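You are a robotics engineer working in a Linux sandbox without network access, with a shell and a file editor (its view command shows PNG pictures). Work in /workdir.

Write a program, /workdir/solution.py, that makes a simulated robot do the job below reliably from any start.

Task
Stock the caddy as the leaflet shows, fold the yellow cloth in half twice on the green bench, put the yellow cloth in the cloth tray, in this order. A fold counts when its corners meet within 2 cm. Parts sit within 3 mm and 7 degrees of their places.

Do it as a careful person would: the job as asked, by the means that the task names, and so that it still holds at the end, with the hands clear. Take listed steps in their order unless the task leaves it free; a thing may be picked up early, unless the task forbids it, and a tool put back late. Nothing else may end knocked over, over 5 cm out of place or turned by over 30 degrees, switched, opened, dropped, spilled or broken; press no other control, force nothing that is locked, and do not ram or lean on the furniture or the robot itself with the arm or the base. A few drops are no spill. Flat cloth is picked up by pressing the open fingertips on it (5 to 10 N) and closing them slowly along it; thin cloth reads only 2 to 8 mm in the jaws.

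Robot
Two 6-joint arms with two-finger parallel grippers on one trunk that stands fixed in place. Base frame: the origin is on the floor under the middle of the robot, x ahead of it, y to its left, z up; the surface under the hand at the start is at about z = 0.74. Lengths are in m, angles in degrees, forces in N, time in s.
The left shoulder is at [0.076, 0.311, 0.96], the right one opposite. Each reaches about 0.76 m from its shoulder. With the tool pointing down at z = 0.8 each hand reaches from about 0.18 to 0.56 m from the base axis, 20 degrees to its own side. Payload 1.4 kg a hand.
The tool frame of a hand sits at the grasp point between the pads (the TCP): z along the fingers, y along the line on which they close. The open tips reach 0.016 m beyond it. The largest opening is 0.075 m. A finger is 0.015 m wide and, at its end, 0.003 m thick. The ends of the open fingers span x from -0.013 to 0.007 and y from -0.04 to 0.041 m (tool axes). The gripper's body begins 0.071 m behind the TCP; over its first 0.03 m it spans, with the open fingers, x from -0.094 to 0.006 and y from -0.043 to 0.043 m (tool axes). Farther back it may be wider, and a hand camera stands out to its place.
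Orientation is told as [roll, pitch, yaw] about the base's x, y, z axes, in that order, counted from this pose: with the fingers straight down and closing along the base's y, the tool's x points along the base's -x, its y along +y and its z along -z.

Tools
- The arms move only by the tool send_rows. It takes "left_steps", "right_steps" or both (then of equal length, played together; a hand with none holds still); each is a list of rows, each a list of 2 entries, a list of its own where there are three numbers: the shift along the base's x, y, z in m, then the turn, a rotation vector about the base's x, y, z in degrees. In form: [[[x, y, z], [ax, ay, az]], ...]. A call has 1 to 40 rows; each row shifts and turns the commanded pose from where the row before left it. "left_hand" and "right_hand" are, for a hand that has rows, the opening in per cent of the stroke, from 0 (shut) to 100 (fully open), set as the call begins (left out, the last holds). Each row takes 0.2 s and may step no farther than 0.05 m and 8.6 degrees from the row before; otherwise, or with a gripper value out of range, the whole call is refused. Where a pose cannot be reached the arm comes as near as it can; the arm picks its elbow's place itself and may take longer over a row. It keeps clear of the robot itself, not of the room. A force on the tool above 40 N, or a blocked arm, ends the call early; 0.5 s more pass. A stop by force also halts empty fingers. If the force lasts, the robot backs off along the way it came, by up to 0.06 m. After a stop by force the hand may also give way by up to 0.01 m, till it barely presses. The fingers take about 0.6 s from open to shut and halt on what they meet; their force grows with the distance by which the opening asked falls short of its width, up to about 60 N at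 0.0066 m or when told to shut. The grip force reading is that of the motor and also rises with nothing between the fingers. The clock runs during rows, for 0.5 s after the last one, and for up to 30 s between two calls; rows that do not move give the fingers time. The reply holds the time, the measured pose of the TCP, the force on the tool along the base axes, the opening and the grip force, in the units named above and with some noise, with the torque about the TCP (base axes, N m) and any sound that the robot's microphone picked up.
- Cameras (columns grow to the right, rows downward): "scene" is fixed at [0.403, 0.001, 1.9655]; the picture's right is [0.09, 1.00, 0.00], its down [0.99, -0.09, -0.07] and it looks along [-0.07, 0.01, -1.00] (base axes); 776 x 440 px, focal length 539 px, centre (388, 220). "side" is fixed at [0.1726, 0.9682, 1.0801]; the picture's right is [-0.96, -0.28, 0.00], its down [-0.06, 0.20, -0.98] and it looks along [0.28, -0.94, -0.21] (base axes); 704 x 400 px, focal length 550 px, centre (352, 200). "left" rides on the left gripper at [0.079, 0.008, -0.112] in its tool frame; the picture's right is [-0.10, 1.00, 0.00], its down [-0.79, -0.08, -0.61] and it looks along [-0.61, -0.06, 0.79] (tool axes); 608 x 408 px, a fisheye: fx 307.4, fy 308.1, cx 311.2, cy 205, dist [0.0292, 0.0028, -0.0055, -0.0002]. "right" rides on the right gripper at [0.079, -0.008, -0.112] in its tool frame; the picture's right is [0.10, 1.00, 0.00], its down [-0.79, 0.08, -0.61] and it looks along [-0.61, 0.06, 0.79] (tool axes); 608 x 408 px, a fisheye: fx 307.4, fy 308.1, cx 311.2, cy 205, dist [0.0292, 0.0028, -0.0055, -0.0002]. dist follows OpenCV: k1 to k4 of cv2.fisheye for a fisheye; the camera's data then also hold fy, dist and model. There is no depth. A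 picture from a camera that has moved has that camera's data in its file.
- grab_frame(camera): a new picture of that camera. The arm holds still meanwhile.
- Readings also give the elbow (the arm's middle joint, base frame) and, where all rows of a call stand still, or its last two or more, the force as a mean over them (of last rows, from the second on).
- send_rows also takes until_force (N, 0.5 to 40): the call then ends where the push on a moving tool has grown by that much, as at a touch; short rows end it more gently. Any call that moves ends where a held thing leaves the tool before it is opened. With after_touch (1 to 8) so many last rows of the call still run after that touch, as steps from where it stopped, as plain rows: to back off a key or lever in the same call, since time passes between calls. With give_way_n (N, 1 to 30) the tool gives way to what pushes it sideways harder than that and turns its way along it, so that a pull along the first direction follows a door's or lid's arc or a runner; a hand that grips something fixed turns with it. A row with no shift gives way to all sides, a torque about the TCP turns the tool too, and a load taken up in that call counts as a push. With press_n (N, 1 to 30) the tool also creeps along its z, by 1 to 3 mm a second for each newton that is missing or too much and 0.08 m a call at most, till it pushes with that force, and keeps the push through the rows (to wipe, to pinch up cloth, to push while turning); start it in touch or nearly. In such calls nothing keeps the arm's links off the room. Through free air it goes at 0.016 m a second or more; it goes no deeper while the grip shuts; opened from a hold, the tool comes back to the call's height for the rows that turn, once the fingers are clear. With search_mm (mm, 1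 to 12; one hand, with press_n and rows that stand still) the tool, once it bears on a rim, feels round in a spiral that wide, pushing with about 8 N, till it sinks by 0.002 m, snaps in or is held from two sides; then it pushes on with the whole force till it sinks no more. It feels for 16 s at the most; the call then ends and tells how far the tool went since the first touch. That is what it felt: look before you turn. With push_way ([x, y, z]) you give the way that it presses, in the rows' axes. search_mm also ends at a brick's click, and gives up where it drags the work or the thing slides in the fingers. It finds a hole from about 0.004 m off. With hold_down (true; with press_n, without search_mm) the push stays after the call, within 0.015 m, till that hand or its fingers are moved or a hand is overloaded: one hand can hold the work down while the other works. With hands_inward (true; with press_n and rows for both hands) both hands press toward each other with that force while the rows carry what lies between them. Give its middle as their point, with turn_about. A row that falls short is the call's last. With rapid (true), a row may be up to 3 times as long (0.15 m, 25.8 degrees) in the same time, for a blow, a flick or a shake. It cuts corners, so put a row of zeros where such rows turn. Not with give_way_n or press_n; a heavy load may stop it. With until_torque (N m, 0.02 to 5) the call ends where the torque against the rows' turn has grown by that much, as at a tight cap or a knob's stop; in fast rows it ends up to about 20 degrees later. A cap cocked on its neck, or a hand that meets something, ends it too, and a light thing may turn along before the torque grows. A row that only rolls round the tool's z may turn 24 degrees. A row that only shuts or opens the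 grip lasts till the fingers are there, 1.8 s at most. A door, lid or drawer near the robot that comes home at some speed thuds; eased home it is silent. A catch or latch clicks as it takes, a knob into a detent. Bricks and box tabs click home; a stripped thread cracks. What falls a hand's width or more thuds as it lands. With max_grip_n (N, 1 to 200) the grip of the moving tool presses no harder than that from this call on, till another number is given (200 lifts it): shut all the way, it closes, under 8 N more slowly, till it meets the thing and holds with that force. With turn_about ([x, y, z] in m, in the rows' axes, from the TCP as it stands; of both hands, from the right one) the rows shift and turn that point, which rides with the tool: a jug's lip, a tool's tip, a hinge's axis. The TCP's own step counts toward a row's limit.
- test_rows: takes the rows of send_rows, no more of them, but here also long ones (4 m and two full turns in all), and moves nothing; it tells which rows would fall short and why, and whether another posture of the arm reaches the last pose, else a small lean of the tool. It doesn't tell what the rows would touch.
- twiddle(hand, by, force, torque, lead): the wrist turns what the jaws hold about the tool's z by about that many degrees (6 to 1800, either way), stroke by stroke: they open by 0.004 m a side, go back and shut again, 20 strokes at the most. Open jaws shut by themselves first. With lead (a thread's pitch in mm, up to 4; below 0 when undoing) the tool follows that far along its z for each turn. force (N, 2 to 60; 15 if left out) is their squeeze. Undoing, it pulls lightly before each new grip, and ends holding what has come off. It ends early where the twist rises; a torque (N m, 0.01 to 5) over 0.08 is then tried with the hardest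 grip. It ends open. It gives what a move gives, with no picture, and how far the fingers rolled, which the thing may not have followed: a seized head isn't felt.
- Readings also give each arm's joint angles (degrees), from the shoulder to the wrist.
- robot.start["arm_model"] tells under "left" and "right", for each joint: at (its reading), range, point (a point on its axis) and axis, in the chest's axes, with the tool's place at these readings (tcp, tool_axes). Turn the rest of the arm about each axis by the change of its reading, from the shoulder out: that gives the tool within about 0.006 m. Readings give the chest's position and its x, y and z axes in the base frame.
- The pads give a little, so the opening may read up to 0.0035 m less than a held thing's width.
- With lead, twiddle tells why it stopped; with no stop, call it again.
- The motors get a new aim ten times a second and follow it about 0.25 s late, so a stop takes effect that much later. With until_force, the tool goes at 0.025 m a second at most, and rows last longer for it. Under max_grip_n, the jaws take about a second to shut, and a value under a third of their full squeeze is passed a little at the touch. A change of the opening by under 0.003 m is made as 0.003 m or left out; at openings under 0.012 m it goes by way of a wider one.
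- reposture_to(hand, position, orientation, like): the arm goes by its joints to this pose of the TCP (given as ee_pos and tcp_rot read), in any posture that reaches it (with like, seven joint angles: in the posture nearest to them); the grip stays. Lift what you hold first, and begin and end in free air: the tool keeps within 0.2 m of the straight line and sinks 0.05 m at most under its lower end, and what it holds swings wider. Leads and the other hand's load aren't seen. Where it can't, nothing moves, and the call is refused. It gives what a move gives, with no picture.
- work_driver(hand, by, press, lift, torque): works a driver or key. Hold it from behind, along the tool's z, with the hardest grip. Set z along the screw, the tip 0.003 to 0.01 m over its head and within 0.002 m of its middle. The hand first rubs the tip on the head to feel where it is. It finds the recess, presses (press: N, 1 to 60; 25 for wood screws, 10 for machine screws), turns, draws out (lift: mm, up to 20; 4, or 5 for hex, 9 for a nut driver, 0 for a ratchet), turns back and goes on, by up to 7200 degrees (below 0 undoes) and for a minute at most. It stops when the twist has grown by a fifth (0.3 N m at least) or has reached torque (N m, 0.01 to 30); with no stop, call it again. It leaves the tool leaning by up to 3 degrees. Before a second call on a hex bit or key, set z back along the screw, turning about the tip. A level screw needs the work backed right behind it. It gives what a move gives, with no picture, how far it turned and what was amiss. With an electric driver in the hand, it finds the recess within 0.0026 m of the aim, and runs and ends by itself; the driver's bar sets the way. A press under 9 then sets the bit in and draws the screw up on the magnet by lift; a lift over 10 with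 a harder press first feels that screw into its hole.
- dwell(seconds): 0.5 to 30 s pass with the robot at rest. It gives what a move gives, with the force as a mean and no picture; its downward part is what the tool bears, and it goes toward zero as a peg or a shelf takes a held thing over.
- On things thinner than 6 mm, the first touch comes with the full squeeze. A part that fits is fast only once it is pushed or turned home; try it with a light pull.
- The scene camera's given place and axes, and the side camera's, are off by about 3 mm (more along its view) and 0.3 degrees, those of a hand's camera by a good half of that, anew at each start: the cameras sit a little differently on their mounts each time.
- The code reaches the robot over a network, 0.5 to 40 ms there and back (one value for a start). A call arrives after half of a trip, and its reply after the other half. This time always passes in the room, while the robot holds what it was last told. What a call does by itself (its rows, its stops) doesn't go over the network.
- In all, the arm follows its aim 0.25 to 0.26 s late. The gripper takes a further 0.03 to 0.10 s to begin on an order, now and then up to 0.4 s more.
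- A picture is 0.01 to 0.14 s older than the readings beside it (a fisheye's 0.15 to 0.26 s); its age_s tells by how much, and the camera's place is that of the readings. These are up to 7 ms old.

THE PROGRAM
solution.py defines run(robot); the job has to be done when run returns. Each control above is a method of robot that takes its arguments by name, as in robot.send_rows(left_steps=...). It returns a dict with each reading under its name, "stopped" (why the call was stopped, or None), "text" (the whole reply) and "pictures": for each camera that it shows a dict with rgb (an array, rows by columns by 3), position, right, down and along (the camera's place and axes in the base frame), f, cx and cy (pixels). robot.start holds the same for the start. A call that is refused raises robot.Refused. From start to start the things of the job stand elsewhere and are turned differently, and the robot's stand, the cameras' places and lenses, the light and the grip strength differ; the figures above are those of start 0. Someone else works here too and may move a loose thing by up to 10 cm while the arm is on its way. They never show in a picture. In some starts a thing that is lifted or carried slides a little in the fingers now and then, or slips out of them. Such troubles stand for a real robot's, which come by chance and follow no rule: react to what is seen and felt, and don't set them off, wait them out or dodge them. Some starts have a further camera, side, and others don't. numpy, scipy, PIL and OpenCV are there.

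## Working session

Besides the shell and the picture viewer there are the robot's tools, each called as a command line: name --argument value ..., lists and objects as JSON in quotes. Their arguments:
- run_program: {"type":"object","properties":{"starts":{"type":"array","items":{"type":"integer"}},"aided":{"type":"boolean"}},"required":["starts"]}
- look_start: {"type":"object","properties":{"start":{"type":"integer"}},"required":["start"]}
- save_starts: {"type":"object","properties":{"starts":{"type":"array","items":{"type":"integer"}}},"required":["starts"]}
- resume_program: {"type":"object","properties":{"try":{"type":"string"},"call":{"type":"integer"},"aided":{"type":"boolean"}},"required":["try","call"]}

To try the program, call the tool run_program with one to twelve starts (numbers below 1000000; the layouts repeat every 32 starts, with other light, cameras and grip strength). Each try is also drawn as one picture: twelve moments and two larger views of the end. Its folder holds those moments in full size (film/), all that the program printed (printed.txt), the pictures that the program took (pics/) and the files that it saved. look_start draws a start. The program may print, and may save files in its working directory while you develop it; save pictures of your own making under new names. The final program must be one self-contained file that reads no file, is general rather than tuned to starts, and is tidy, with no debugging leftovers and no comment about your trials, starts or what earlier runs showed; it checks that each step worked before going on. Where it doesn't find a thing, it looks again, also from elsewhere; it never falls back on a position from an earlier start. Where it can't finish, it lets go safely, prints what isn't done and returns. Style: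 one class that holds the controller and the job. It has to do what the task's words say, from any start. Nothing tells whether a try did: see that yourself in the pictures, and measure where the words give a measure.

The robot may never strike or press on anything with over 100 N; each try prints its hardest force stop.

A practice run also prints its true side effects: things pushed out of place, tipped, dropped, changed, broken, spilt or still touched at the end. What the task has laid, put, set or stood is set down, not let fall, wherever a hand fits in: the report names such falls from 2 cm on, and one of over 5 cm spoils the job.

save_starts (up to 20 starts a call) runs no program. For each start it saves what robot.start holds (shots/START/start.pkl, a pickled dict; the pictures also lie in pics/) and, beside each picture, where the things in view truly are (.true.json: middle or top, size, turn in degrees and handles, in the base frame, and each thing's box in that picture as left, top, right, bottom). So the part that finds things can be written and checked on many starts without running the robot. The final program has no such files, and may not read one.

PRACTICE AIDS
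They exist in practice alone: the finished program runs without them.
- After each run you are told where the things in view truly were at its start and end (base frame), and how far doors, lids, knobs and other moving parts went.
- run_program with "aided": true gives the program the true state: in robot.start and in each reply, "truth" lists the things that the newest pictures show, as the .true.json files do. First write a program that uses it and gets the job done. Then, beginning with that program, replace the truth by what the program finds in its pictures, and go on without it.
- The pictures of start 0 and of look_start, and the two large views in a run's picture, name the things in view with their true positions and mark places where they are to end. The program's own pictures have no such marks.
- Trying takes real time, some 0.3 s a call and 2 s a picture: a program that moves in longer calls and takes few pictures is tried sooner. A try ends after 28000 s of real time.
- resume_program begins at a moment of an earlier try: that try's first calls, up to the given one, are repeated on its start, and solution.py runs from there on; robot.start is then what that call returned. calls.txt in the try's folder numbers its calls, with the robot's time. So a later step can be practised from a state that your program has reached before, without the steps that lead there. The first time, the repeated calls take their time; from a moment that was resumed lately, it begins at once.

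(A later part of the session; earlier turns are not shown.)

```bash
cd /workdir/src; cat c_core.py
```

```text
# ---------------------------------------------------------------- the job

# Standard deviations of an arm's errors: joint offsets, play, sag for each m of lever,
# what wanders with the posture, and the twist of the camera on its mount.
ARM_DOUBT = np.array([[1.6 * DEG] * 6, [0.15 * DEG] * 5 + [0.4 * DEG], [0.01 * DEG] + [2.5 * DEG] * 2 + [6 * DEG] * 3,
                      [0.2 * DEG] * 6, [1.5 * MM] * 3 + [0.2 * DEG] * 3])
USUAL_PLAY = np.array([0.25, 0.1, 0.15, 0.15, 0.2, 0.3]) * DEG
SCENE_DOUBT = np.array([3 * MM, 3 * MM, 6 * MM] + [0.3 * DEG] * 3)
HAND_WEIGHT_AT = np.array([-0.035, 0.0, -0.1])
SHEET = 0.296
TIP = np.array([0.006, 0.0, FINGER_TIP])
SIDE = {"left": 1, "right": -1}
WORK_PLACE = np.array([0.42, -0.04])
# By the number of folds made: how high the cloth's corners stand in mm, and where in its frame the hands press to slide it.
CORNER_HEIGHTS = ((2, 2, 2, 2), (10, 10, 4, 4), (14, 14, 9, 9))
PRESS_SPOTS = (((-0.08, 0.11, 0), (-0.08, -0.11, 0)), ((-0.105, 0.03, 0), (0.105, -0.025, 0)))
P = dict(w=(0.046, 0.046), f=(10, 12), g=(5, 5, 15), firm=(200, 200), pull=(3.5, 3.5), stretch=(0.008, 0.006), tent=((0.016, 0.016), (0.02, 0.027)), lift=((0.005, 0.005), (0.004, 0.007)), redo=0, least=(0.0008, 0.0022),
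         low=0.008, hang=0.16, sweep=(0.08, 0.08, 0.06), roll=(45, 45), spot=-0.10, spread=(0.03, 0.03),
         inset=((0.014, 0.014), (0.015, 0.024)), tilts=(((15, 22, 30, 38),) * 2, ((35,), (35,))), slide=(6, 6, 6), rel=0.025,
         scoop=8, over=0.006, deep=0.034, roll3=(30, 15), rub=4, arm=0.105, past=0.016, high=0.05, span=0.06, tow=0.012)
STILL = [[0.0] * 3] * 2
# Grasps as (the fingers' tilt against the item's axis in degrees, how far the TCP stays off that axis in mm).
UPRIGHT_GRASPS = [(tilt, 0) for tilt in (10, 0, 16, 22, 28, 32, 36, 40, 44, 48, 54)]
LYING_GRASPS = [(tilt, back) for back in (2, 6, 10, 14) for tilt in (58, 64, -50, -56, 90, -90)]


class Job:
    """Moves the arms, keeps track of the things, and does the steps of the job.

    A step that goes wrong raises RuntimeError; the loop round it looks again and tries anew.
    """

    def __init__(self, robot):
        self.robot = robot
        sizes = {"scene": 6, **dict.fromkeys(HANDS, ARM_DOUBT.size), **dict.fromkeys(KINDS, 6), "cloth": 12}
        ends = np.cumsum(list(sizes.values()))
        self.slot = {name: slice(end - size, end) for (name, size), end in zip(sizes.items(), ends)}
        self.errors = np.zeros(ends[-1])
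        self.doubt = np.diag(np.r_[SCENE_DOUBT, ARM_DOUBT.ravel(), ARM_DOUBT.ravel(), np.zeros(6 * len(KINDS) + 12)] ** 2)
        pictures = robot.start["pictures"]
        self.scene_pose = camera_pose(pictures["scene"])
        self.tone = dict.fromkeys(("scene", *HANDS), np.array([-0.2, -0.18, 4.6], np.float32))
        self.arms, self.things, self.leaflet, self.view, self.overview = {}, {}, None, None, None
        self.cloth, self.cloth_yaw, self.folds, self.ground = None, 0.0, 0, TABLE
        for hand in HANDS:
            tool = read_tool(robot.start, hand)
            q = inverse(hand, tool)
            self.arms[hand] = Bag(q=q, aim=tool, way=np.zeros(6), slack=np.zeros(6), opening=STROKE,
                                  mount=inv(tool) @ camera_pose(pictures[hand]))
            self.errors[self.slot[hand]].reshape(5, 6)[1] = USUAL_PLAY
            self.note_joints(hand, q)

    # ---- where things are

    def link_error(self, hand, errors, slack, lever):
        offset, play, sag, wander, _ = errors[self.slot[hand]].reshape(5, 6)
        return offset - play * slack + sag * lever + wander

    def joints(self, hand, errors=None):
        """The true joint angles of an arm."""
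        arm = self.arms[hand]
        return arm.q + self.link_error(hand, self.errors if errors is None else errors, arm.slack, arm.lever)

    def frame(self, name, errors=None):
        """The true pose of a hand's tool or of a thing; None is the base."""
        errors = self.errors if errors is None else errors
        if name is None:
            return np.eye(4)
        if name in HANDS:
            return forward(name, self.joints(name, errors))
        thing = self.things[name]
        return self.frame(thing.parent, errors) @ thing.local @ nudge(errors[self.slot[name]])

    def eye(self, camera, errors=None):
        errors = self.errors if errors is None else errors
        mounted = self.scene_pose if camera == "scene" else self.frame(camera, errors) @ self.arms[camera].mount
        return mounted @ nudge(errors[self.slot[camera]][-6:])

    def sensitivity(self, function, *names):
        """How the pose that function makes of the errors twists with each one that bears on the names."""
        columns, names = set(), list(names)
        for name in filter(None, names):
            columns.update(range(len(self.errors))[self.slot[name]])
            names += [self.things[name].parent] if name in self.things else []
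        now, matrix = function(self.errors), np.zeros((6, len(self.errors)))
        for column in columns:
            step = inv(now) @ function(self.errors + 1e-6 * (np.arange(len(self.errors)) == column))
            matrix[:, column] = step[[0, 1, 2, 2, 0, 1], [3, 3, 3, 1, 2, 0]] / 1e-6
        return matrix

    def enter(self, name, parent, frame, doubt):
        """Starts afresh on a thing that is at about this pose."""
        slot = self.slot[name]
        self.things[name] = Bag(parent=parent, local=inv(self.frame(parent)) @ frame)
        self.errors[slot] = self.doubt[slot] = self.doubt[:, slot] = 0
        self.doubt[slot, slot] = doubt

    def loosen(self, name, doubt):
        self.doubt[self.slot[name], self.slot[name]] += doubt

    def bodies(self, *but):
        return [(KINDS[name], self.frame(name)) for name in self.things if name not in but]

    def children(self, parent):
        return [name for name, thing in self.things.items() if thing.parent == parent]

    # ---- looking

    def measure(self, camera, name, extra=None):
        """Fits a thing to the newest picture and, if that convinces, learns from it.

        extra is further doubt about the thing's pose, which is kept only if the fit convinces.
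        """
        def relative(errors):
            return inv(self.eye(camera, errors)) @ self.frame(name, errors)

        kind, view, frame = KINDS[name], self.view, self.frame(name)
        view.pose = self.eye(camera)
        sight = apply(inv(frame), view.pose[:3, 3]) - kind.middle
        if norm(project(view, apply(frame, kind.middle)) - view.centre) > 420 or camera in HANDS and norm(sight) > 0.42:
            return None
        extra, thing = np.zeros((6, 6)) if extra is None else extra, self.things[name]
        thing.local, self.errors[self.slot[name]] = thing.local @ nudge(self.errors[self.slot[name]]), 0
        matrix = self.sensitivity(relative, camera, name)
        blur = 0.3 * norm(sight) / view.focal[0]
        flaw = np.diag([blur ** 2] * 3 + [(blur / kind.reach) ** 2] * 3)
        flaw[:3, :3] += np.outer(sight, sight) * (blur / kind.reach) ** 2 * 4
        prior = matrix @ self.doubt @ matrix.T + extra + flaw
        fit = register(view, kind, frame, prior, self.bodies(name))
        if convincing(fit) and fit.surprise < 6:
            self.loosen(name, extra)
            gain = self.doubt @ matrix.T @ inv(prior)
            linear = relative(self.errors) @ nudge(fit.twist)
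            self.errors += gain @ fit.twist
            self.errors += gain @ (difference(relative(self.errors), linear) - flaw @ inv(prior) @ fit.twist)
            self.doubt -= gain @ (prior - fit.covariance) @ gain.T
            self.doubt = (self.doubt + self.doubt.T) / 2
            view.seen[name], view.pose = fit, self.eye(camera)
        return fit

    def take_picture(self, camera):
        picture = self.robot.grab_frame(camera=camera)["pictures"][camera]
        if camera in HANDS:
            self.note_joints(camera, inverse(camera, camera_pose(picture) @ inv(self.arms[camera].mount)))
        view = self.view = view_of(picture, self.tone[camera])
        self.tone[camera], view.pose, view.seen, view.camera = view.tone, self.eye(camera), {}, camera
        hulls = [self.leaflet] if camera == "scene" and self.leaflet is not None else []
        for hand, arm in self.arms.items():
            if hand == camera:
                view.shade = 0.8
                own = hand_hulls(arm.gap)
                hulls += [apply(self.frame(hand), hull) for hull in own[:1] + own[len(HAND_BOXES):]]
            else:
                hulls += arm_hulls(hand, self.joints(hand), arm.gap)
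        mask_out(view, hulls)

    def look(self, camera):
        """Takes a picture and measures the known things in it. Gives the names of those seen."""
        self.take_picture(camera)
        for name in KINDS:
            if name in self.children(camera):
                self.measure_held(name)
            elif name in self.things and self.things[name].parent != "left" and (name != "tray" or camera == "scene"):
                self.measure(camera, name, resting_doubt(self.frame(name), 0.25 * MM, 0.1 * DEG, tipping=0))
        return set(self.view.seen)

    def held(self, name):
        """The left tool's pose in the frame of an item."""
        return inv(self.frame(name)) @ self.frame("left")

    def sliding_doubt(self, name, slide, swing):
        """The covariance of the twist of a held item that may have slid along the pads and swung between them."""
        grasp, up = self.held(name), self.frame(name)[2, :3]
        hinges = grasp[:3, 1] * swing, np.cross(grasp[:3, 1], UP) * swing * 0.2 * ITEMS[name].round
        twists = np.array([np.r_[slide * way, 0, 0, 0] for way in (up, 0.4 * np.cross(up, grasp[:3, 1]), 0.1 * grasp[:3, 1])]
                          + [np.r_[np.cross(grasp[:3, 3], hinge), hinge] for hinge in hinges])
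        return twists.T @ twists

    def measure_held(self, name):
        """Measures the item in the left hand, allowing for ever larger slides until a fit convinces."""
        thing, frame = self.things[name], self.frame(name)
        for drop, slide, swing in ((0, 0.5, 0.7), (0, 4, 4), (0, 6, 10), (10, 4, 6), (20, 4, 6), (30, 4, 6), (42, 5, 6)):
            thing.local, self.errors[self.slot[name]] = inv(self.frame("left")) @ shifted(frame, -drop * MM * UP), 0
            self.measure("left", name, self.sliding_doubt(name, slide * MM, swing * DEG))
            if name in self.view.seen:
                return
        thing.local = inv(self.frame("left")) @ frame

    def find(self, name, within=None, lying=False, better_than=0.0):
        """Searches the newest picture for a thing on the bench: everywhere, or within a distance of its last place."""
        step = (8 if name in ("caddy", "tray") else 5) * MM
        if within is not None:
            places = apply(self.frame(name), KINDS[name].middle)[:2] + lattice(*[np.arange(-within, within, step)] * 2)
        else:
            places = lattice(np.arange(0.18, 0.82, step), np.arange(-0.78 if name == "tray" else -0.2, 0.75, step))
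        if self.leaflet is not None:
            foot = (self.leaflet[1] - self.leaflet[0])[:2]
            along, behind = ((places - self.leaflet[:2, :2].mean(0)) @ rot_z(bearing(foot))[:2, :2]).T
            places = places[(behind < -0.01) | (abs(along) > norm(foot) / 2 + 0.02)]
        fit = detect(self.view, KINDS[name], places, self.bodies(name, *self.children(name)), lying)
        if fit is None or fit.quality < better_than:
            return False
        yaw = 0 if KINDS[name].round and not lying else 5 * DEG
        self.enter(name, None, fit.pose, resting_doubt(fit.pose, 10 * MM, yaw))
        self.measure(self.view.camera, name)
        return True

    # ---- moving

    def note_joints(self, hand, q, turned_at=None):
        """Takes in a new reading of the motors; turned_at is where each one last set out in its present way."""
        arm, wander = self.arms[hand], self.slot[hand].start + 18 + np.arange(6)
        play = np.maximum(self.errors[self.slot[hand]][6:12], 0.1 * DEG)
        since, slack = turned_at or (arm.q, arm.slack)
        kept = np.exp(-norm(q - arm.q) / (30 * DEG))
        self.errors[wander] *= kept
        self.doubt[wander] *= kept
        self.doubt[:, wander] *= kept
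        self.doubt[wander, wander] += (1 - kept ** 2) * ARM_DOUBT[3] ** 2 + (0.05 * DEG) ** 2
        arm.q, arm.slack = q, np.clip(slack + (q - since) / play, -1, 1)
        arm.lever = -levers(hand, q, HAND_WEIGHT_AT)[:, 2]
        arm.gap = getattr(arm, "gap", STROKE)

    def note_reply(self, reply, turned_at=None):
        for hand, arm in self.arms.items():
            self.note_joints(hand, inverse(hand, read_tool(reply, hand)), (turned_at or {}).get(hand))
            arm.gap, arm.force = reply[hand + "_finger_gap"], np.array(reply[hand + "_ft_force"])

    def take_aim(self, hand):
        """Makes the commanded pose, which is unknown at first and after a stop, the present one."""
        arm = self.arms[hand]
        arm.aim = forward(hand, arm.q)
        angles = Rotation.from_matrix(arm.aim[:3, :3] @ FINGERS_DOWN).as_euler("xyz", degrees=True)
        try:
            self.note_reply(self.robot.reposture_to(hand=hand, position=arm.aim[:3, 3].tolist(), orientation=angles.tolist()))
        except self.robot.Refused:
            pass

    def send(self, rows, turned_at=None, fumbling=False, **options):
        """Plays rows, given for each hand. A call that ends early is a setback, unless fumbling fingers just lose touch."""
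        for first in range(0, len(next(iter(rows.values()))), 40):
            reply = self.robot.send_rows(**{hand + "_steps": steps[first:first + 40] for hand, steps in rows.items()},
                                         **options)
            short = np.array(re.findall(r"short by ([\d.]+) m and ([\d.]+) degrees", reply["text"]), float)
            if reply["stopped"] or "out of reach" in reply["text"]:
                self.note_reply(reply)
                for hand in rows:
                    self.take_aim(hand)
                if fumbling and "left the tool" in (reply["stopped"] or ""):
                    return
                if reply["stopped"] or not short.size or (short > (0.008, 6)).any():
                    raise RuntimeError(reply["stopped"] or "a pose is out of reach")
                return
        self.note_reply(reply, turned_at)

    def follow(self, paths, pace=0.04, push=None, pushing=False, settle=1, **options):
        """Moves the hands together through equally many true joint angles, by at most pace in a row.

        The commands lead the joints by their friction and play. push gives the force that each
        hand's fingertips are to bear on something at the end or, with pushing, all along.
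        """
        aims, turned_at = {}, {}
        for hand, path in paths.items():
            arm, before = self.arms[hand], self.joints(hand)
            since, slack, aims[hand] = arm.q.copy(), arm.slack.copy(), [arm.aim]
            for q in path:
                way = np.clip(arm.way + (q - before) / (0.08 * DEG), -1, 1)
                motors = q - self.link_error(hand, self.errors, way, -levers(hand, q, HAND_WEIGHT_AT)[:, 2])
                turning = (way * arm.way < 0) & (q is not path[0])
                since[turning], slack[turning] = (before - q + motors)[turning], arm.way[turning]
                arm.way, before = way, q
                lead = JOINT_LAG * way
                if push is not None and (pushing or q is path[-1]):
                    lead = lead + levers(hand, q, TIP) @ push[hand] / JOINT_STIFFNESS
                aims[hand].append(forward(hand, motors + lead))
            arm.aim, turned_at[hand] = aims[hand][-1], (since, slack)
        rows = {hand: [] for hand in paths}
        for k in range(len(next(iter(paths.values())))):
            steps = {hand: row_between(aims[hand][k], aims[hand][k + 1]) for hand in paths}
            count = int(max(max(norm(shift) / pace, norm(spin) / 8) for shift, spin in steps.values())) + 1
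            for hand, step in steps.items():
                rows[hand] += [(step / count).tolist()] * count
        self.send({hand: steps + [STILL] * settle for hand, steps in rows.items()}, turned_at, **options)

    def move(self, goals, **options):
        """Moves the hands straight to true poses."""
        count = int(max(norm(goal[:3, 3] - self.frame(hand)[:3, 3]) for hand, goal in goals.items()) / 0.03) + 1
        self.follow({hand: straight(hand, self.frame(hand), goal, count) for hand, goal in goals.items()}, **options)

    def grip(self, openings, force=200, rows=2, **options):
        for hand, opening in openings.items():
            self.arms[hand].opening = min(opening, STROKE)
        self.send({hand: [STILL] * rows for hand in openings}, max_grip_n=force, **options,
                  **{hand + "_hand": 100 * self.arms[hand].opening / STROKE for hand in openings})

    def obstacles(self, *but):
        """Points on everything that stands on the bench."""
        points = [apply(self.frame(name), KINDS[name].points) for name, thing in self.things.items()
                  if name not in but and thing.parent not in HANDS]
        if self.leaflet is not None:
            points += [midpoints(low, high, 0.02) for low, high in
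                       zip(np.linspace(*self.leaflet[:2], 22), np.linspace(*self.leaflet[2:], 22))]
        return np.concatenate(points + [np.zeros((1, 3))])

    def room(self, hand, tool, obstacles):
        """The clearance of a hand, and of what it carries, at a pose."""
        near = obstacles[norm(obstacles - tool[:3, 3], axis=1) < 0.22]
        gaps = [hand_distance(apply(inv(tool), near), self.arms[hand].gap).min(initial=1),
                apply(tool, hand_corners(self.arms[hand].gap))[:, 2].min() - TABLE]
        for name in self.children(hand):
            carried = tool @ inv(self.frame(hand)) @ self.frame(name)
            gaps += [distance(KINDS[name].shape, apply(inv(carried), near)).min(initial=1),
                     apply(carried, KINDS[name].points)[:, 2].min() - TABLE]
        return min(gaps)

    def way_to(self, hand, goal):
        """Joint angles up from here, across as low as is clear of the things, and down to the goal."""
        start, obstacles, best = self.frame(hand), self.obstacles(), None
        for height in np.arange(min(start[2, 3], goal[2, 3]), 1.06, 0.02):
            ends = [shifted(end, max(height - end[2, 3], 0) * UP) for end in (start, goal)]
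            first, last = (inverse(hand, end) for end in ends)
            across = np.linspace(first, last, int(abs(last - first).max() / (5 * DEG)) + 2)
            tools = [forward(hand, q) for q in across]
            spare = min(min(self.room(hand, tool, obstacles) - 0.022, body_margin(hand, tool) + 0.005) for tool in tools)
            if best is None or spare > best[0]:
                rise = straight(hand, start, ends[0]) if height > start[2, 3] else []
                descent = straight(hand, ends[1], goal) if height > goal[2, 3] else []
                best = spare, rise + list(across[1:]) + descent
            if spare > 0:
                break
        return best[1]

    def travel(self, goals):
        """Takes the hands to true poses over everything that stands in between."""
        paths = {hand: self.way_to(hand, goal) for hand, goal in goals.items()}
        count = max(len(path) for path in paths.values())
        self.follow({hand: path + [path[-1].copy() for _ in range(count - len(path))] for hand, path in paths.items()})

    def park(self, *hands):
        """Draws the hands back beside the shoulders: out of the scene camera's way, yet clear of the wall on the right."""
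        headings = {"left": 80 * DEG, "right": -52 * DEG}
        self.travel({hand: pose(SHOULDER[hand] + 0.23 * heading_vector(headings[hand]) + 0.02 * UP,
                                leaning(headings[hand], 10 * DEG)) for hand in hands})

    def peer(self, hand, place, side=0.0):
        """Looks at a place on the bench from above, with the fingers just beyond it and out of the way."""
        toward = place - SHOULDER[hand]
        tilt, short = (np.interp(norm(toward[:2]), (0.42, 0.62), span) for span in ((10 * DEG, 30 * DEG), (0.03, 0.12)))
        heading = bearing(toward) + side
        position = SHOULDER[hand] + np.clip(norm(toward[:2]) - short, 0.25, 0.55) * heading_vector(heading) - 0.04 * UP
        self.travel({hand: pose(position, leaning(heading, tilt))})
        return self.look(hand)
```

```bash
cd /workdir/src; cat d_caddy.py
```

```text
    # ---- finding the things

    def look_from_above(self):
        """Parks the arms and brings all that the scene camera shows up to date."""
        self.park(*HANDS)
        seen = self.look("scene")
        for name in KINDS:
            if name in self.things and name not in seen and self.things[name].parent is None:
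                self.find(name, within=0.14) or self.find(name)
            elif name not in self.things:
                self.find(name)
            if name == "tray" and self.leaflet is None:
                self.leaflet = find_leaflet(self.view, self.bodies())
                mask_out(self.view, [] if self.leaflet is None else [self.leaflet])
        self.overview = self.view

    def search_for(self, name):
        """Finds a thing that is not where it was: from above, then with a hand from several sides."""
        hand = "right" if name == "tray" else "left"
        last = self.frame(name)[:3, 3] if name in self.things else None
        if name in ITEMS:
            self.things.pop(name, None)
        if not self.children(hand):
            self.look_from_above()
            if name in self.view.seen or name in ITEMS and self.find(name, lying=True):
                return
        places = [] if last is None else [(last, 0.0), (last, 0.35), (last, -0.35)]
        places += [(SHOULDER[hand] + reach * heading_vector(angle * DEG), 0.0)
                   for reach in (0.3, 0.5) for angle in (30, 0, -20 if hand == "right" else -30)]
        for place, side in places:
            if name in self.peer(hand, place, side) or self.find(name) or name in ITEMS and self.find(name, lying=True):
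                return
        raise RuntimeError(f"the {name} is nowhere to be seen")

    def confirm(self, hand, name):
        """Looks with a hand. True if the thing is where it was thought, False if it had to be found anew."""
        lying = not self.upright(name)
        if name in self.look(hand):
            quality = self.view.seen[name].quality
            return name not in ITEMS or quality > 0.7 or not self.find(name, 0.015, lying, better_than=quality + 0.1)
        if not self.find(name, 0.14, lying):
            self.search_for(name)
        return False

    def upright(self, name):
        return self.frame(name)[2, 2] > 0.9

    # ---- choosing how to hold an item

    def socket(self, name):
        return self.frame("caddy") @ pose(np.r_[ITEMS[name].socket, FLOOR] * MM)

    @staticmethod
    def width(name, grasp):
        """An item's width between the fingers, which grasp it at this pose in its own frame."""
        kind = ITEMS[name]
        return 2 * (kind.half.max() if kind.round else abs(grasp[:2, 1]) @ kind.half)

    def best_placing(self, name, seat, grasp, obstacles):
        """The least strain with which a grasp sets an item on a seat, and the item's turn about its axis for that."""
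        spins = [pose(rotation=rot_z(angle * DEG)) for angle in range(0, 360, 10 if ITEMS[name].round else 180)]
        strains = [strain_of("left", seat @ spin @ grasp, self.width(name, grasp) + 8 * MM, obstacles) for spin in spins]
        return min(strains), spins[np.argmin(strains)]

    @staticmethod
    def grasps(name, upright):
        """Groups of grasps in an item's frame, which hold it alike but for its symmetry, each with its strain."""
        kind = ITEMS[name]
        for hold, (tilt, back) in itertools.product(kind.holds, UPRIGHT_GRASPS if upright else LYING_GRASPS):
            for headings in [np.arange(0, 360, 10)] if kind.round else [(0, 180), (90, 270)]:
                group = [pose((hold * UP - back * np.sign(tilt) * heading_vector(heading * DEG)) * MM,
                              leaning(heading * DEG, tilt * DEG)) for heading in headings]
                if hand_distance(apply(inv(group[0]), kind.points), STROKE).min() > 2 * MM:
                    yield group, (((tilt - 12) / 35) ** 2 if upright else (back / 8) ** 2) + abs(hold - kind.holds[0]) / 8

    def plan(self, name, start, seat):
        """The least strain with which an item goes from start to seat in one grasp, and that grasp."""
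        obstacles = self.obstacles(name)
        best = Bag(strain=np.inf, grasp=None, seat=seat)
        for group, strain in self.grasps(name, min(start[2, 2], seat[2, 2]) > 0.9):
            if strain < best.strain:
                strain += self.best_placing(name, seat, group[0], obstacles)[0]
            if strain < best.strain:
                opening = self.width(name, group[0]) + 16 * MM
                strains = [strain + strain_of("left", start @ grasp, opening, obstacles) for grasp in group]
                if min(strains) < best.strain:
                    best.strain, best.grasp = min(strains), group[np.argmin(strains)]
        return best

    def free_spots(self, name):
        """A few places on the bench, apart from each other, where the left hand has room to set an item down."""
        places = lattice(np.arange(0.2, 0.7, 0.02), np.arange(-0.2, 0.7, 0.02))
        room = np.minimum(room_map(self.overview, "bench")(places) + 0.025, 0.1)
        room = np.minimum(room, cKDTree(self.obstacles(name)[:, :2]).query(places)[0])
        reach = norm(places - SHOULDER["left"][:2], axis=1)
        merit = np.where((room > 0.055) & (places[:, 0] > 0.25) & (reach < 0.5), room - 0.3 * abs(reach - 0.36), -1)
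        spots = []
        while len(spots) < 3 and merit.max() > -1:
            spots.append(np.r_[places[merit.argmax()], 0])
            merit[norm(places - spots[-1][:2], axis=1) < 0.1] = -1
        return spots

    def stopovers(self, name, lying=False):
        """Poses on the bench, each with the strain that it takes to get the item from there into its socket."""
        options = []
        for spot in self.free_spots(name):
            standing = [shifted(frame, spot) for frame in resting(ITEMS[name], False)[::4]]
            standing = [(seat, self.plan(name, seat, self.socket(name)).strain) for seat in standing]
            if lying:
                seat, strain = min(standing, key=lambda option: option[1])
                laid = [shifted(frame, spot) for frame in resting(ITEMS[name], True)[::3]]
                standing = [(frame, strain + self.plan(name, frame, seat).strain) for frame in laid]
            options += [option for option in standing if option[1] < np.inf]
        return options

    def route(self, name):
        """The next move of an item: into its socket if that is easy, else to a stopover on the bench."""
        start = self.frame(name)
        direct = self.plan(name, start, self.socket(name))
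        moves = [(direct.strain, Bag(grasp=direct.grasp, seat=None))] if self.upright(name) else []
        for lying in (False,) if self.upright(name) else (False, True):
            if min((strain for strain, _ in moves), default=np.inf) > (8 if self.upright(name) else 30):
                for seat, onward in self.stopovers(name, lying):
                    move = self.plan(name, start, seat)
                    moves.append((move.strain + onward + 4, move))
        strain, move = min(moves, key=lambda option: option[0], default=(np.inf, None))
        if strain == np.inf:
            raise RuntimeError(f"there is no way to take hold of the {name}")
        return move

    # ---- stocking the caddy

    def pick(self, name, grasp):
        """Takes an item off the bench. False if it has moved meanwhile, so that the grasp must be chosen anew."""
        def goal(height):
            return shifted(self.frame(name) @ grasp, height * UP)

        width, planned = self.width(name, grasp), goal(0)
        self.grip({"left": width + 16 * MM})
        self.travel({"left": goal(0.075)})
        for height in (0.04, 0.0):
            if not self.confirm("left", name) or norm(goal(0)[:3, 3] - planned[:3, 3]) > 0.012:
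                return False
            self.move({"left": goal(height)}, pace=0.015)
        for _ in range(3):
            if name not in self.look("left"):
                raise RuntimeError(f"the {name} is not between the fingers")
            if norm(goal(0)[:3, 3] - self.frame("left")[:3, 3]) < 3.5 * MM:
                break
            self.move({"left": goal(0)})
        self.grip({"left": 0}, force=ITEMS[name].squeeze, rows=5)
        if not 0.7 * width - 2 * MM < self.arms["left"].gap < width + 5 * MM:
            raise RuntimeError(f"the fingers did not close on the {name}")
        self.attach(name)
        self.look("left")
        self.move({"left": shifted(self.frame("left"), 0.03 * UP)}, pace=0.015)
        self.check_hold(name)
        return True

    def attach(self, name):
        """From now on the item rides with the left hand, whose pads have centred and squared it."""
        grasp, kind = self.held(name), ITEMS[name]
        closing = unit((grasp[:3, 1] if kind.round else np.round(grasp[:3, 1])) * (1, 1, 0))
        grasp = pose(grasp[:3, 3] - closing * (closing @ grasp[:3, 3]), turn(np.cross(grasp[:3, 1], closing)) @ grasp[:3, :3])
        self.enter(name, "left", self.frame("left") @ inv(grasp), np.diag(np.square([0.2 * MM] * 3 + [0.2 * DEG] * 3)))
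        self.loosen(name, self.sliding_doubt(name, 3 * MM, (5 if kind.round else 2) * DEG))
        self.things[name].gap, self.things[name].tries = self.arms["left"].gap, 0

    def check_hold(self, name):
        """Looks with the left hand, makes sure that it still holds the item, and gives the names of the things seen."""
        seen = self.look("left")
        if self.arms["left"].gap < self.things[name].gap - (6 if name in seen else 2.5) * MM:
            raise RuntimeError(f"the {name} has slipped")
        return seen

    def let_go(self, name, parent, seat):
        """Opens the fingers from an item that rests on a seat, and draws them up."""
        self.grip({"left": self.width(name, self.held(name)) + 8 * MM}, rows=3)
        self.enter(name, parent, seat, resting_doubt(seat, (0.7 if parent else 3) * MM, 1 * DEG))
        self.move({"left": shifted(self.frame("left"), 0.06 * UP)}, pace=0.015)

    def set_down(self, name, seat=None):
        """Sets the held item on the bench: on the seat if it can, else where it is easiest to carry on from."""
        def options():
            yield [] if seat is None else [(seat, 0)]
            yield self.stopovers(name)
            yield self.stopovers(name, lying=True)
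            yield [(shifted(frame, spot), 9 * lying) for spot in self.free_spots(name)
                   for lying in (False, True) for frame in resting(ITEMS[name], lying)[::3]]

        for seats in options():
            placings = [(*self.best_placing(name, place, self.held(name), self.obstacles()), place, onward) for place, onward in seats]
            strain, spin, place, _ = min(placings, key=lambda placing: placing[0] + placing[3], default=[np.inf] * 4)
            if strain < np.inf:
                break
        else:
            raise RuntimeError(f"there is no room to set the {name} down")
        self.travel({"left": shifted(place @ spin, 0.03 * UP) @ self.held(name)})
        for height in (0.008, -0.002):
            self.check_hold(name)
            self.move({"left": shifted(place @ spin, height * UP) @ self.held(name)}, pace=0.008)
        self.check_hold(name)
        self.let_go(name, None, shifted(place @ spin, (self.frame(name) - place)[:3, 3] * (1, 1, 0)))

    def insert(self, name):
        """Puts the held item into its socket, or on the bench if that cannot be done with this hold."""
        def offset():
            if "caddy" not in self.check_hold(name) and "caddy" not in self.check_hold(name):
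                raise RuntimeError("the caddy has been moved")
            return apply(inv(self.socket(name)), self.frame(name)[:3, 3])

        def lower(height, pace):
            self.move({"left": shifted(self.socket(name) @ spin, height * UP) @ self.held(name)}, pace=pace)
            return offset()

        def feel_for_socket():
            self.note_reply(self.robot.send_rows(left_steps=[STILL], press_n=8, search_mm=5, push_way=[0, 0, -1]))
            self.take_aim("left")
            return offset()

        depth, inside = (RIM - FLOOR) * MM, (RIM - FLOOR - 5) * MM
        strain, spin = self.best_placing(name, self.socket(name), self.held(name), self.obstacles())
        self.things[name].tries += 1
        if strain == np.inf or self.things[name].tries > 3:
            return self.set_down(name)
        self.travel({"left": shifted(self.socket(name) @ spin, (depth + 0.03) * UP) @ self.held(name)})
        self.check_hold(name)
        if not self.confirm("left", "caddy"):
            return
        for attempt in range(5):
            if norm(lower(depth + 0.005, 0.012)[:2]) < 4.5 * MM:
                if lower(depth - 0.009, 0.006)[2] < inside or attempt % 2 and feel_for_socket()[2] < inside:
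                    break
            lower(depth + 0.015, 0.012)
        else:
            raise RuntimeError(f"the {name} does not enter its socket")
        if not any(lower(-push, 0.008)[2] < 2.5 * MM for push in (0.002, 0.005, 0.008)):
            raise RuntimeError(f"the {name} does not reach the bottom of its socket")
        self.let_go(name, "caddy", self.socket(name) @ spin)
        if name not in self.look("left"):
            self.trace(name)

    def stocked(self, name):
        return name in self.children("caddy")

    def trace(self, name):
        """Finds out where an item that has left the fingers is: in its socket, or somewhere on the bench."""
        self.enter(name, "caddy", self.socket(name), resting_doubt(self.socket(name), 0.7 * MM, 1 * DEG))
        for side in (0, 0.4, -0.4):
            self.peer("left", self.socket(name)[:3, 3], side)
            if convincing(self.view.seen.get(name), 0.45):
                return
        self.search_for(name)

    def regain(self, name):
        """After a setback: lifts the hand clear, and finds out whether it still holds the item or where that is."""
        arm, carried = self.arms["left"], name in self.children("left")
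        if carried:
            self.grip({"left": 0}, force=ITEMS[name].squeeze, rows=8, fumbling=True)
            self.things[name].gap = arm.gap
        if not carried or arm.gap < 3 * MM:
            self.grip({"left": max(arm.gap + 12 * MM, 0.03)})
        if self.frame("left")[2, 3] < TABLE + 0.15:
            self.move({"left": shifted(self.frame("left"), 0.03 * UP)}, pace=0.015)
        if carried and not arm.opening:
            self.check_hold(name)
        elif carried or self.stocked(name) or name not in self.things:
            self.trace(name)

    def stock(self, name):
        """Brings an item into its socket from wherever it is."""
        upset, setbacks = False, 0
        for _ in range(16):
            try:
                if upset:
                    self.regain(name)
                upset = False
                if name not in self.things:
                    self.search_for(name)
                if self.stocked(name):
                    return
                if self.children("left"):
                    self.insert(name)
                    continue
                move = self.route(name)
                if self.pick(name, move.grasp) and move.seat is not None:
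                    self.set_down(name, move.seat)
            except RuntimeError as trouble:
                print(f"Setback: {trouble}.")
                upset, setbacks = True, setbacks + 1
                if setbacks > 6:
                    break
        if self.children("left"):
            self.set_down(name)

    def stock_caddy(self):
        """Stocks the caddy in the leaflet's steps. Within a step the far sockets come first, which leaves most room."""
        self.look_from_above()
        for name in KINDS:
            if name not in self.things:
                self.attempt(self.search_for, name)
        if "caddy" not in self.things:
            raise RuntimeError("the caddy is missing")
        for side in (0.3, -0.3):
            self.peer("left", self.frame("caddy")[:3, 3], side)
        for _ in range(2):
            if all(map(self.stocked, ITEMS)):
                return
            for step in LEAFLET_STEPS:
                for name in sorted(step, key=lambda name: -norm(self.socket(name)[:2, 3] - SHOULDER["left"][:2])):
                    self.stock(name)
            self.look_from_above()
            for name in [name for name in self.children("caddy") if name not in self.view.seen]:
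                self.attempt(self.trace, name)
        missing = [name for name in ITEMS if not self.stocked(name)]
        if missing:
            raise RuntimeError("it lacks the " + " and the ".join(missing))
```

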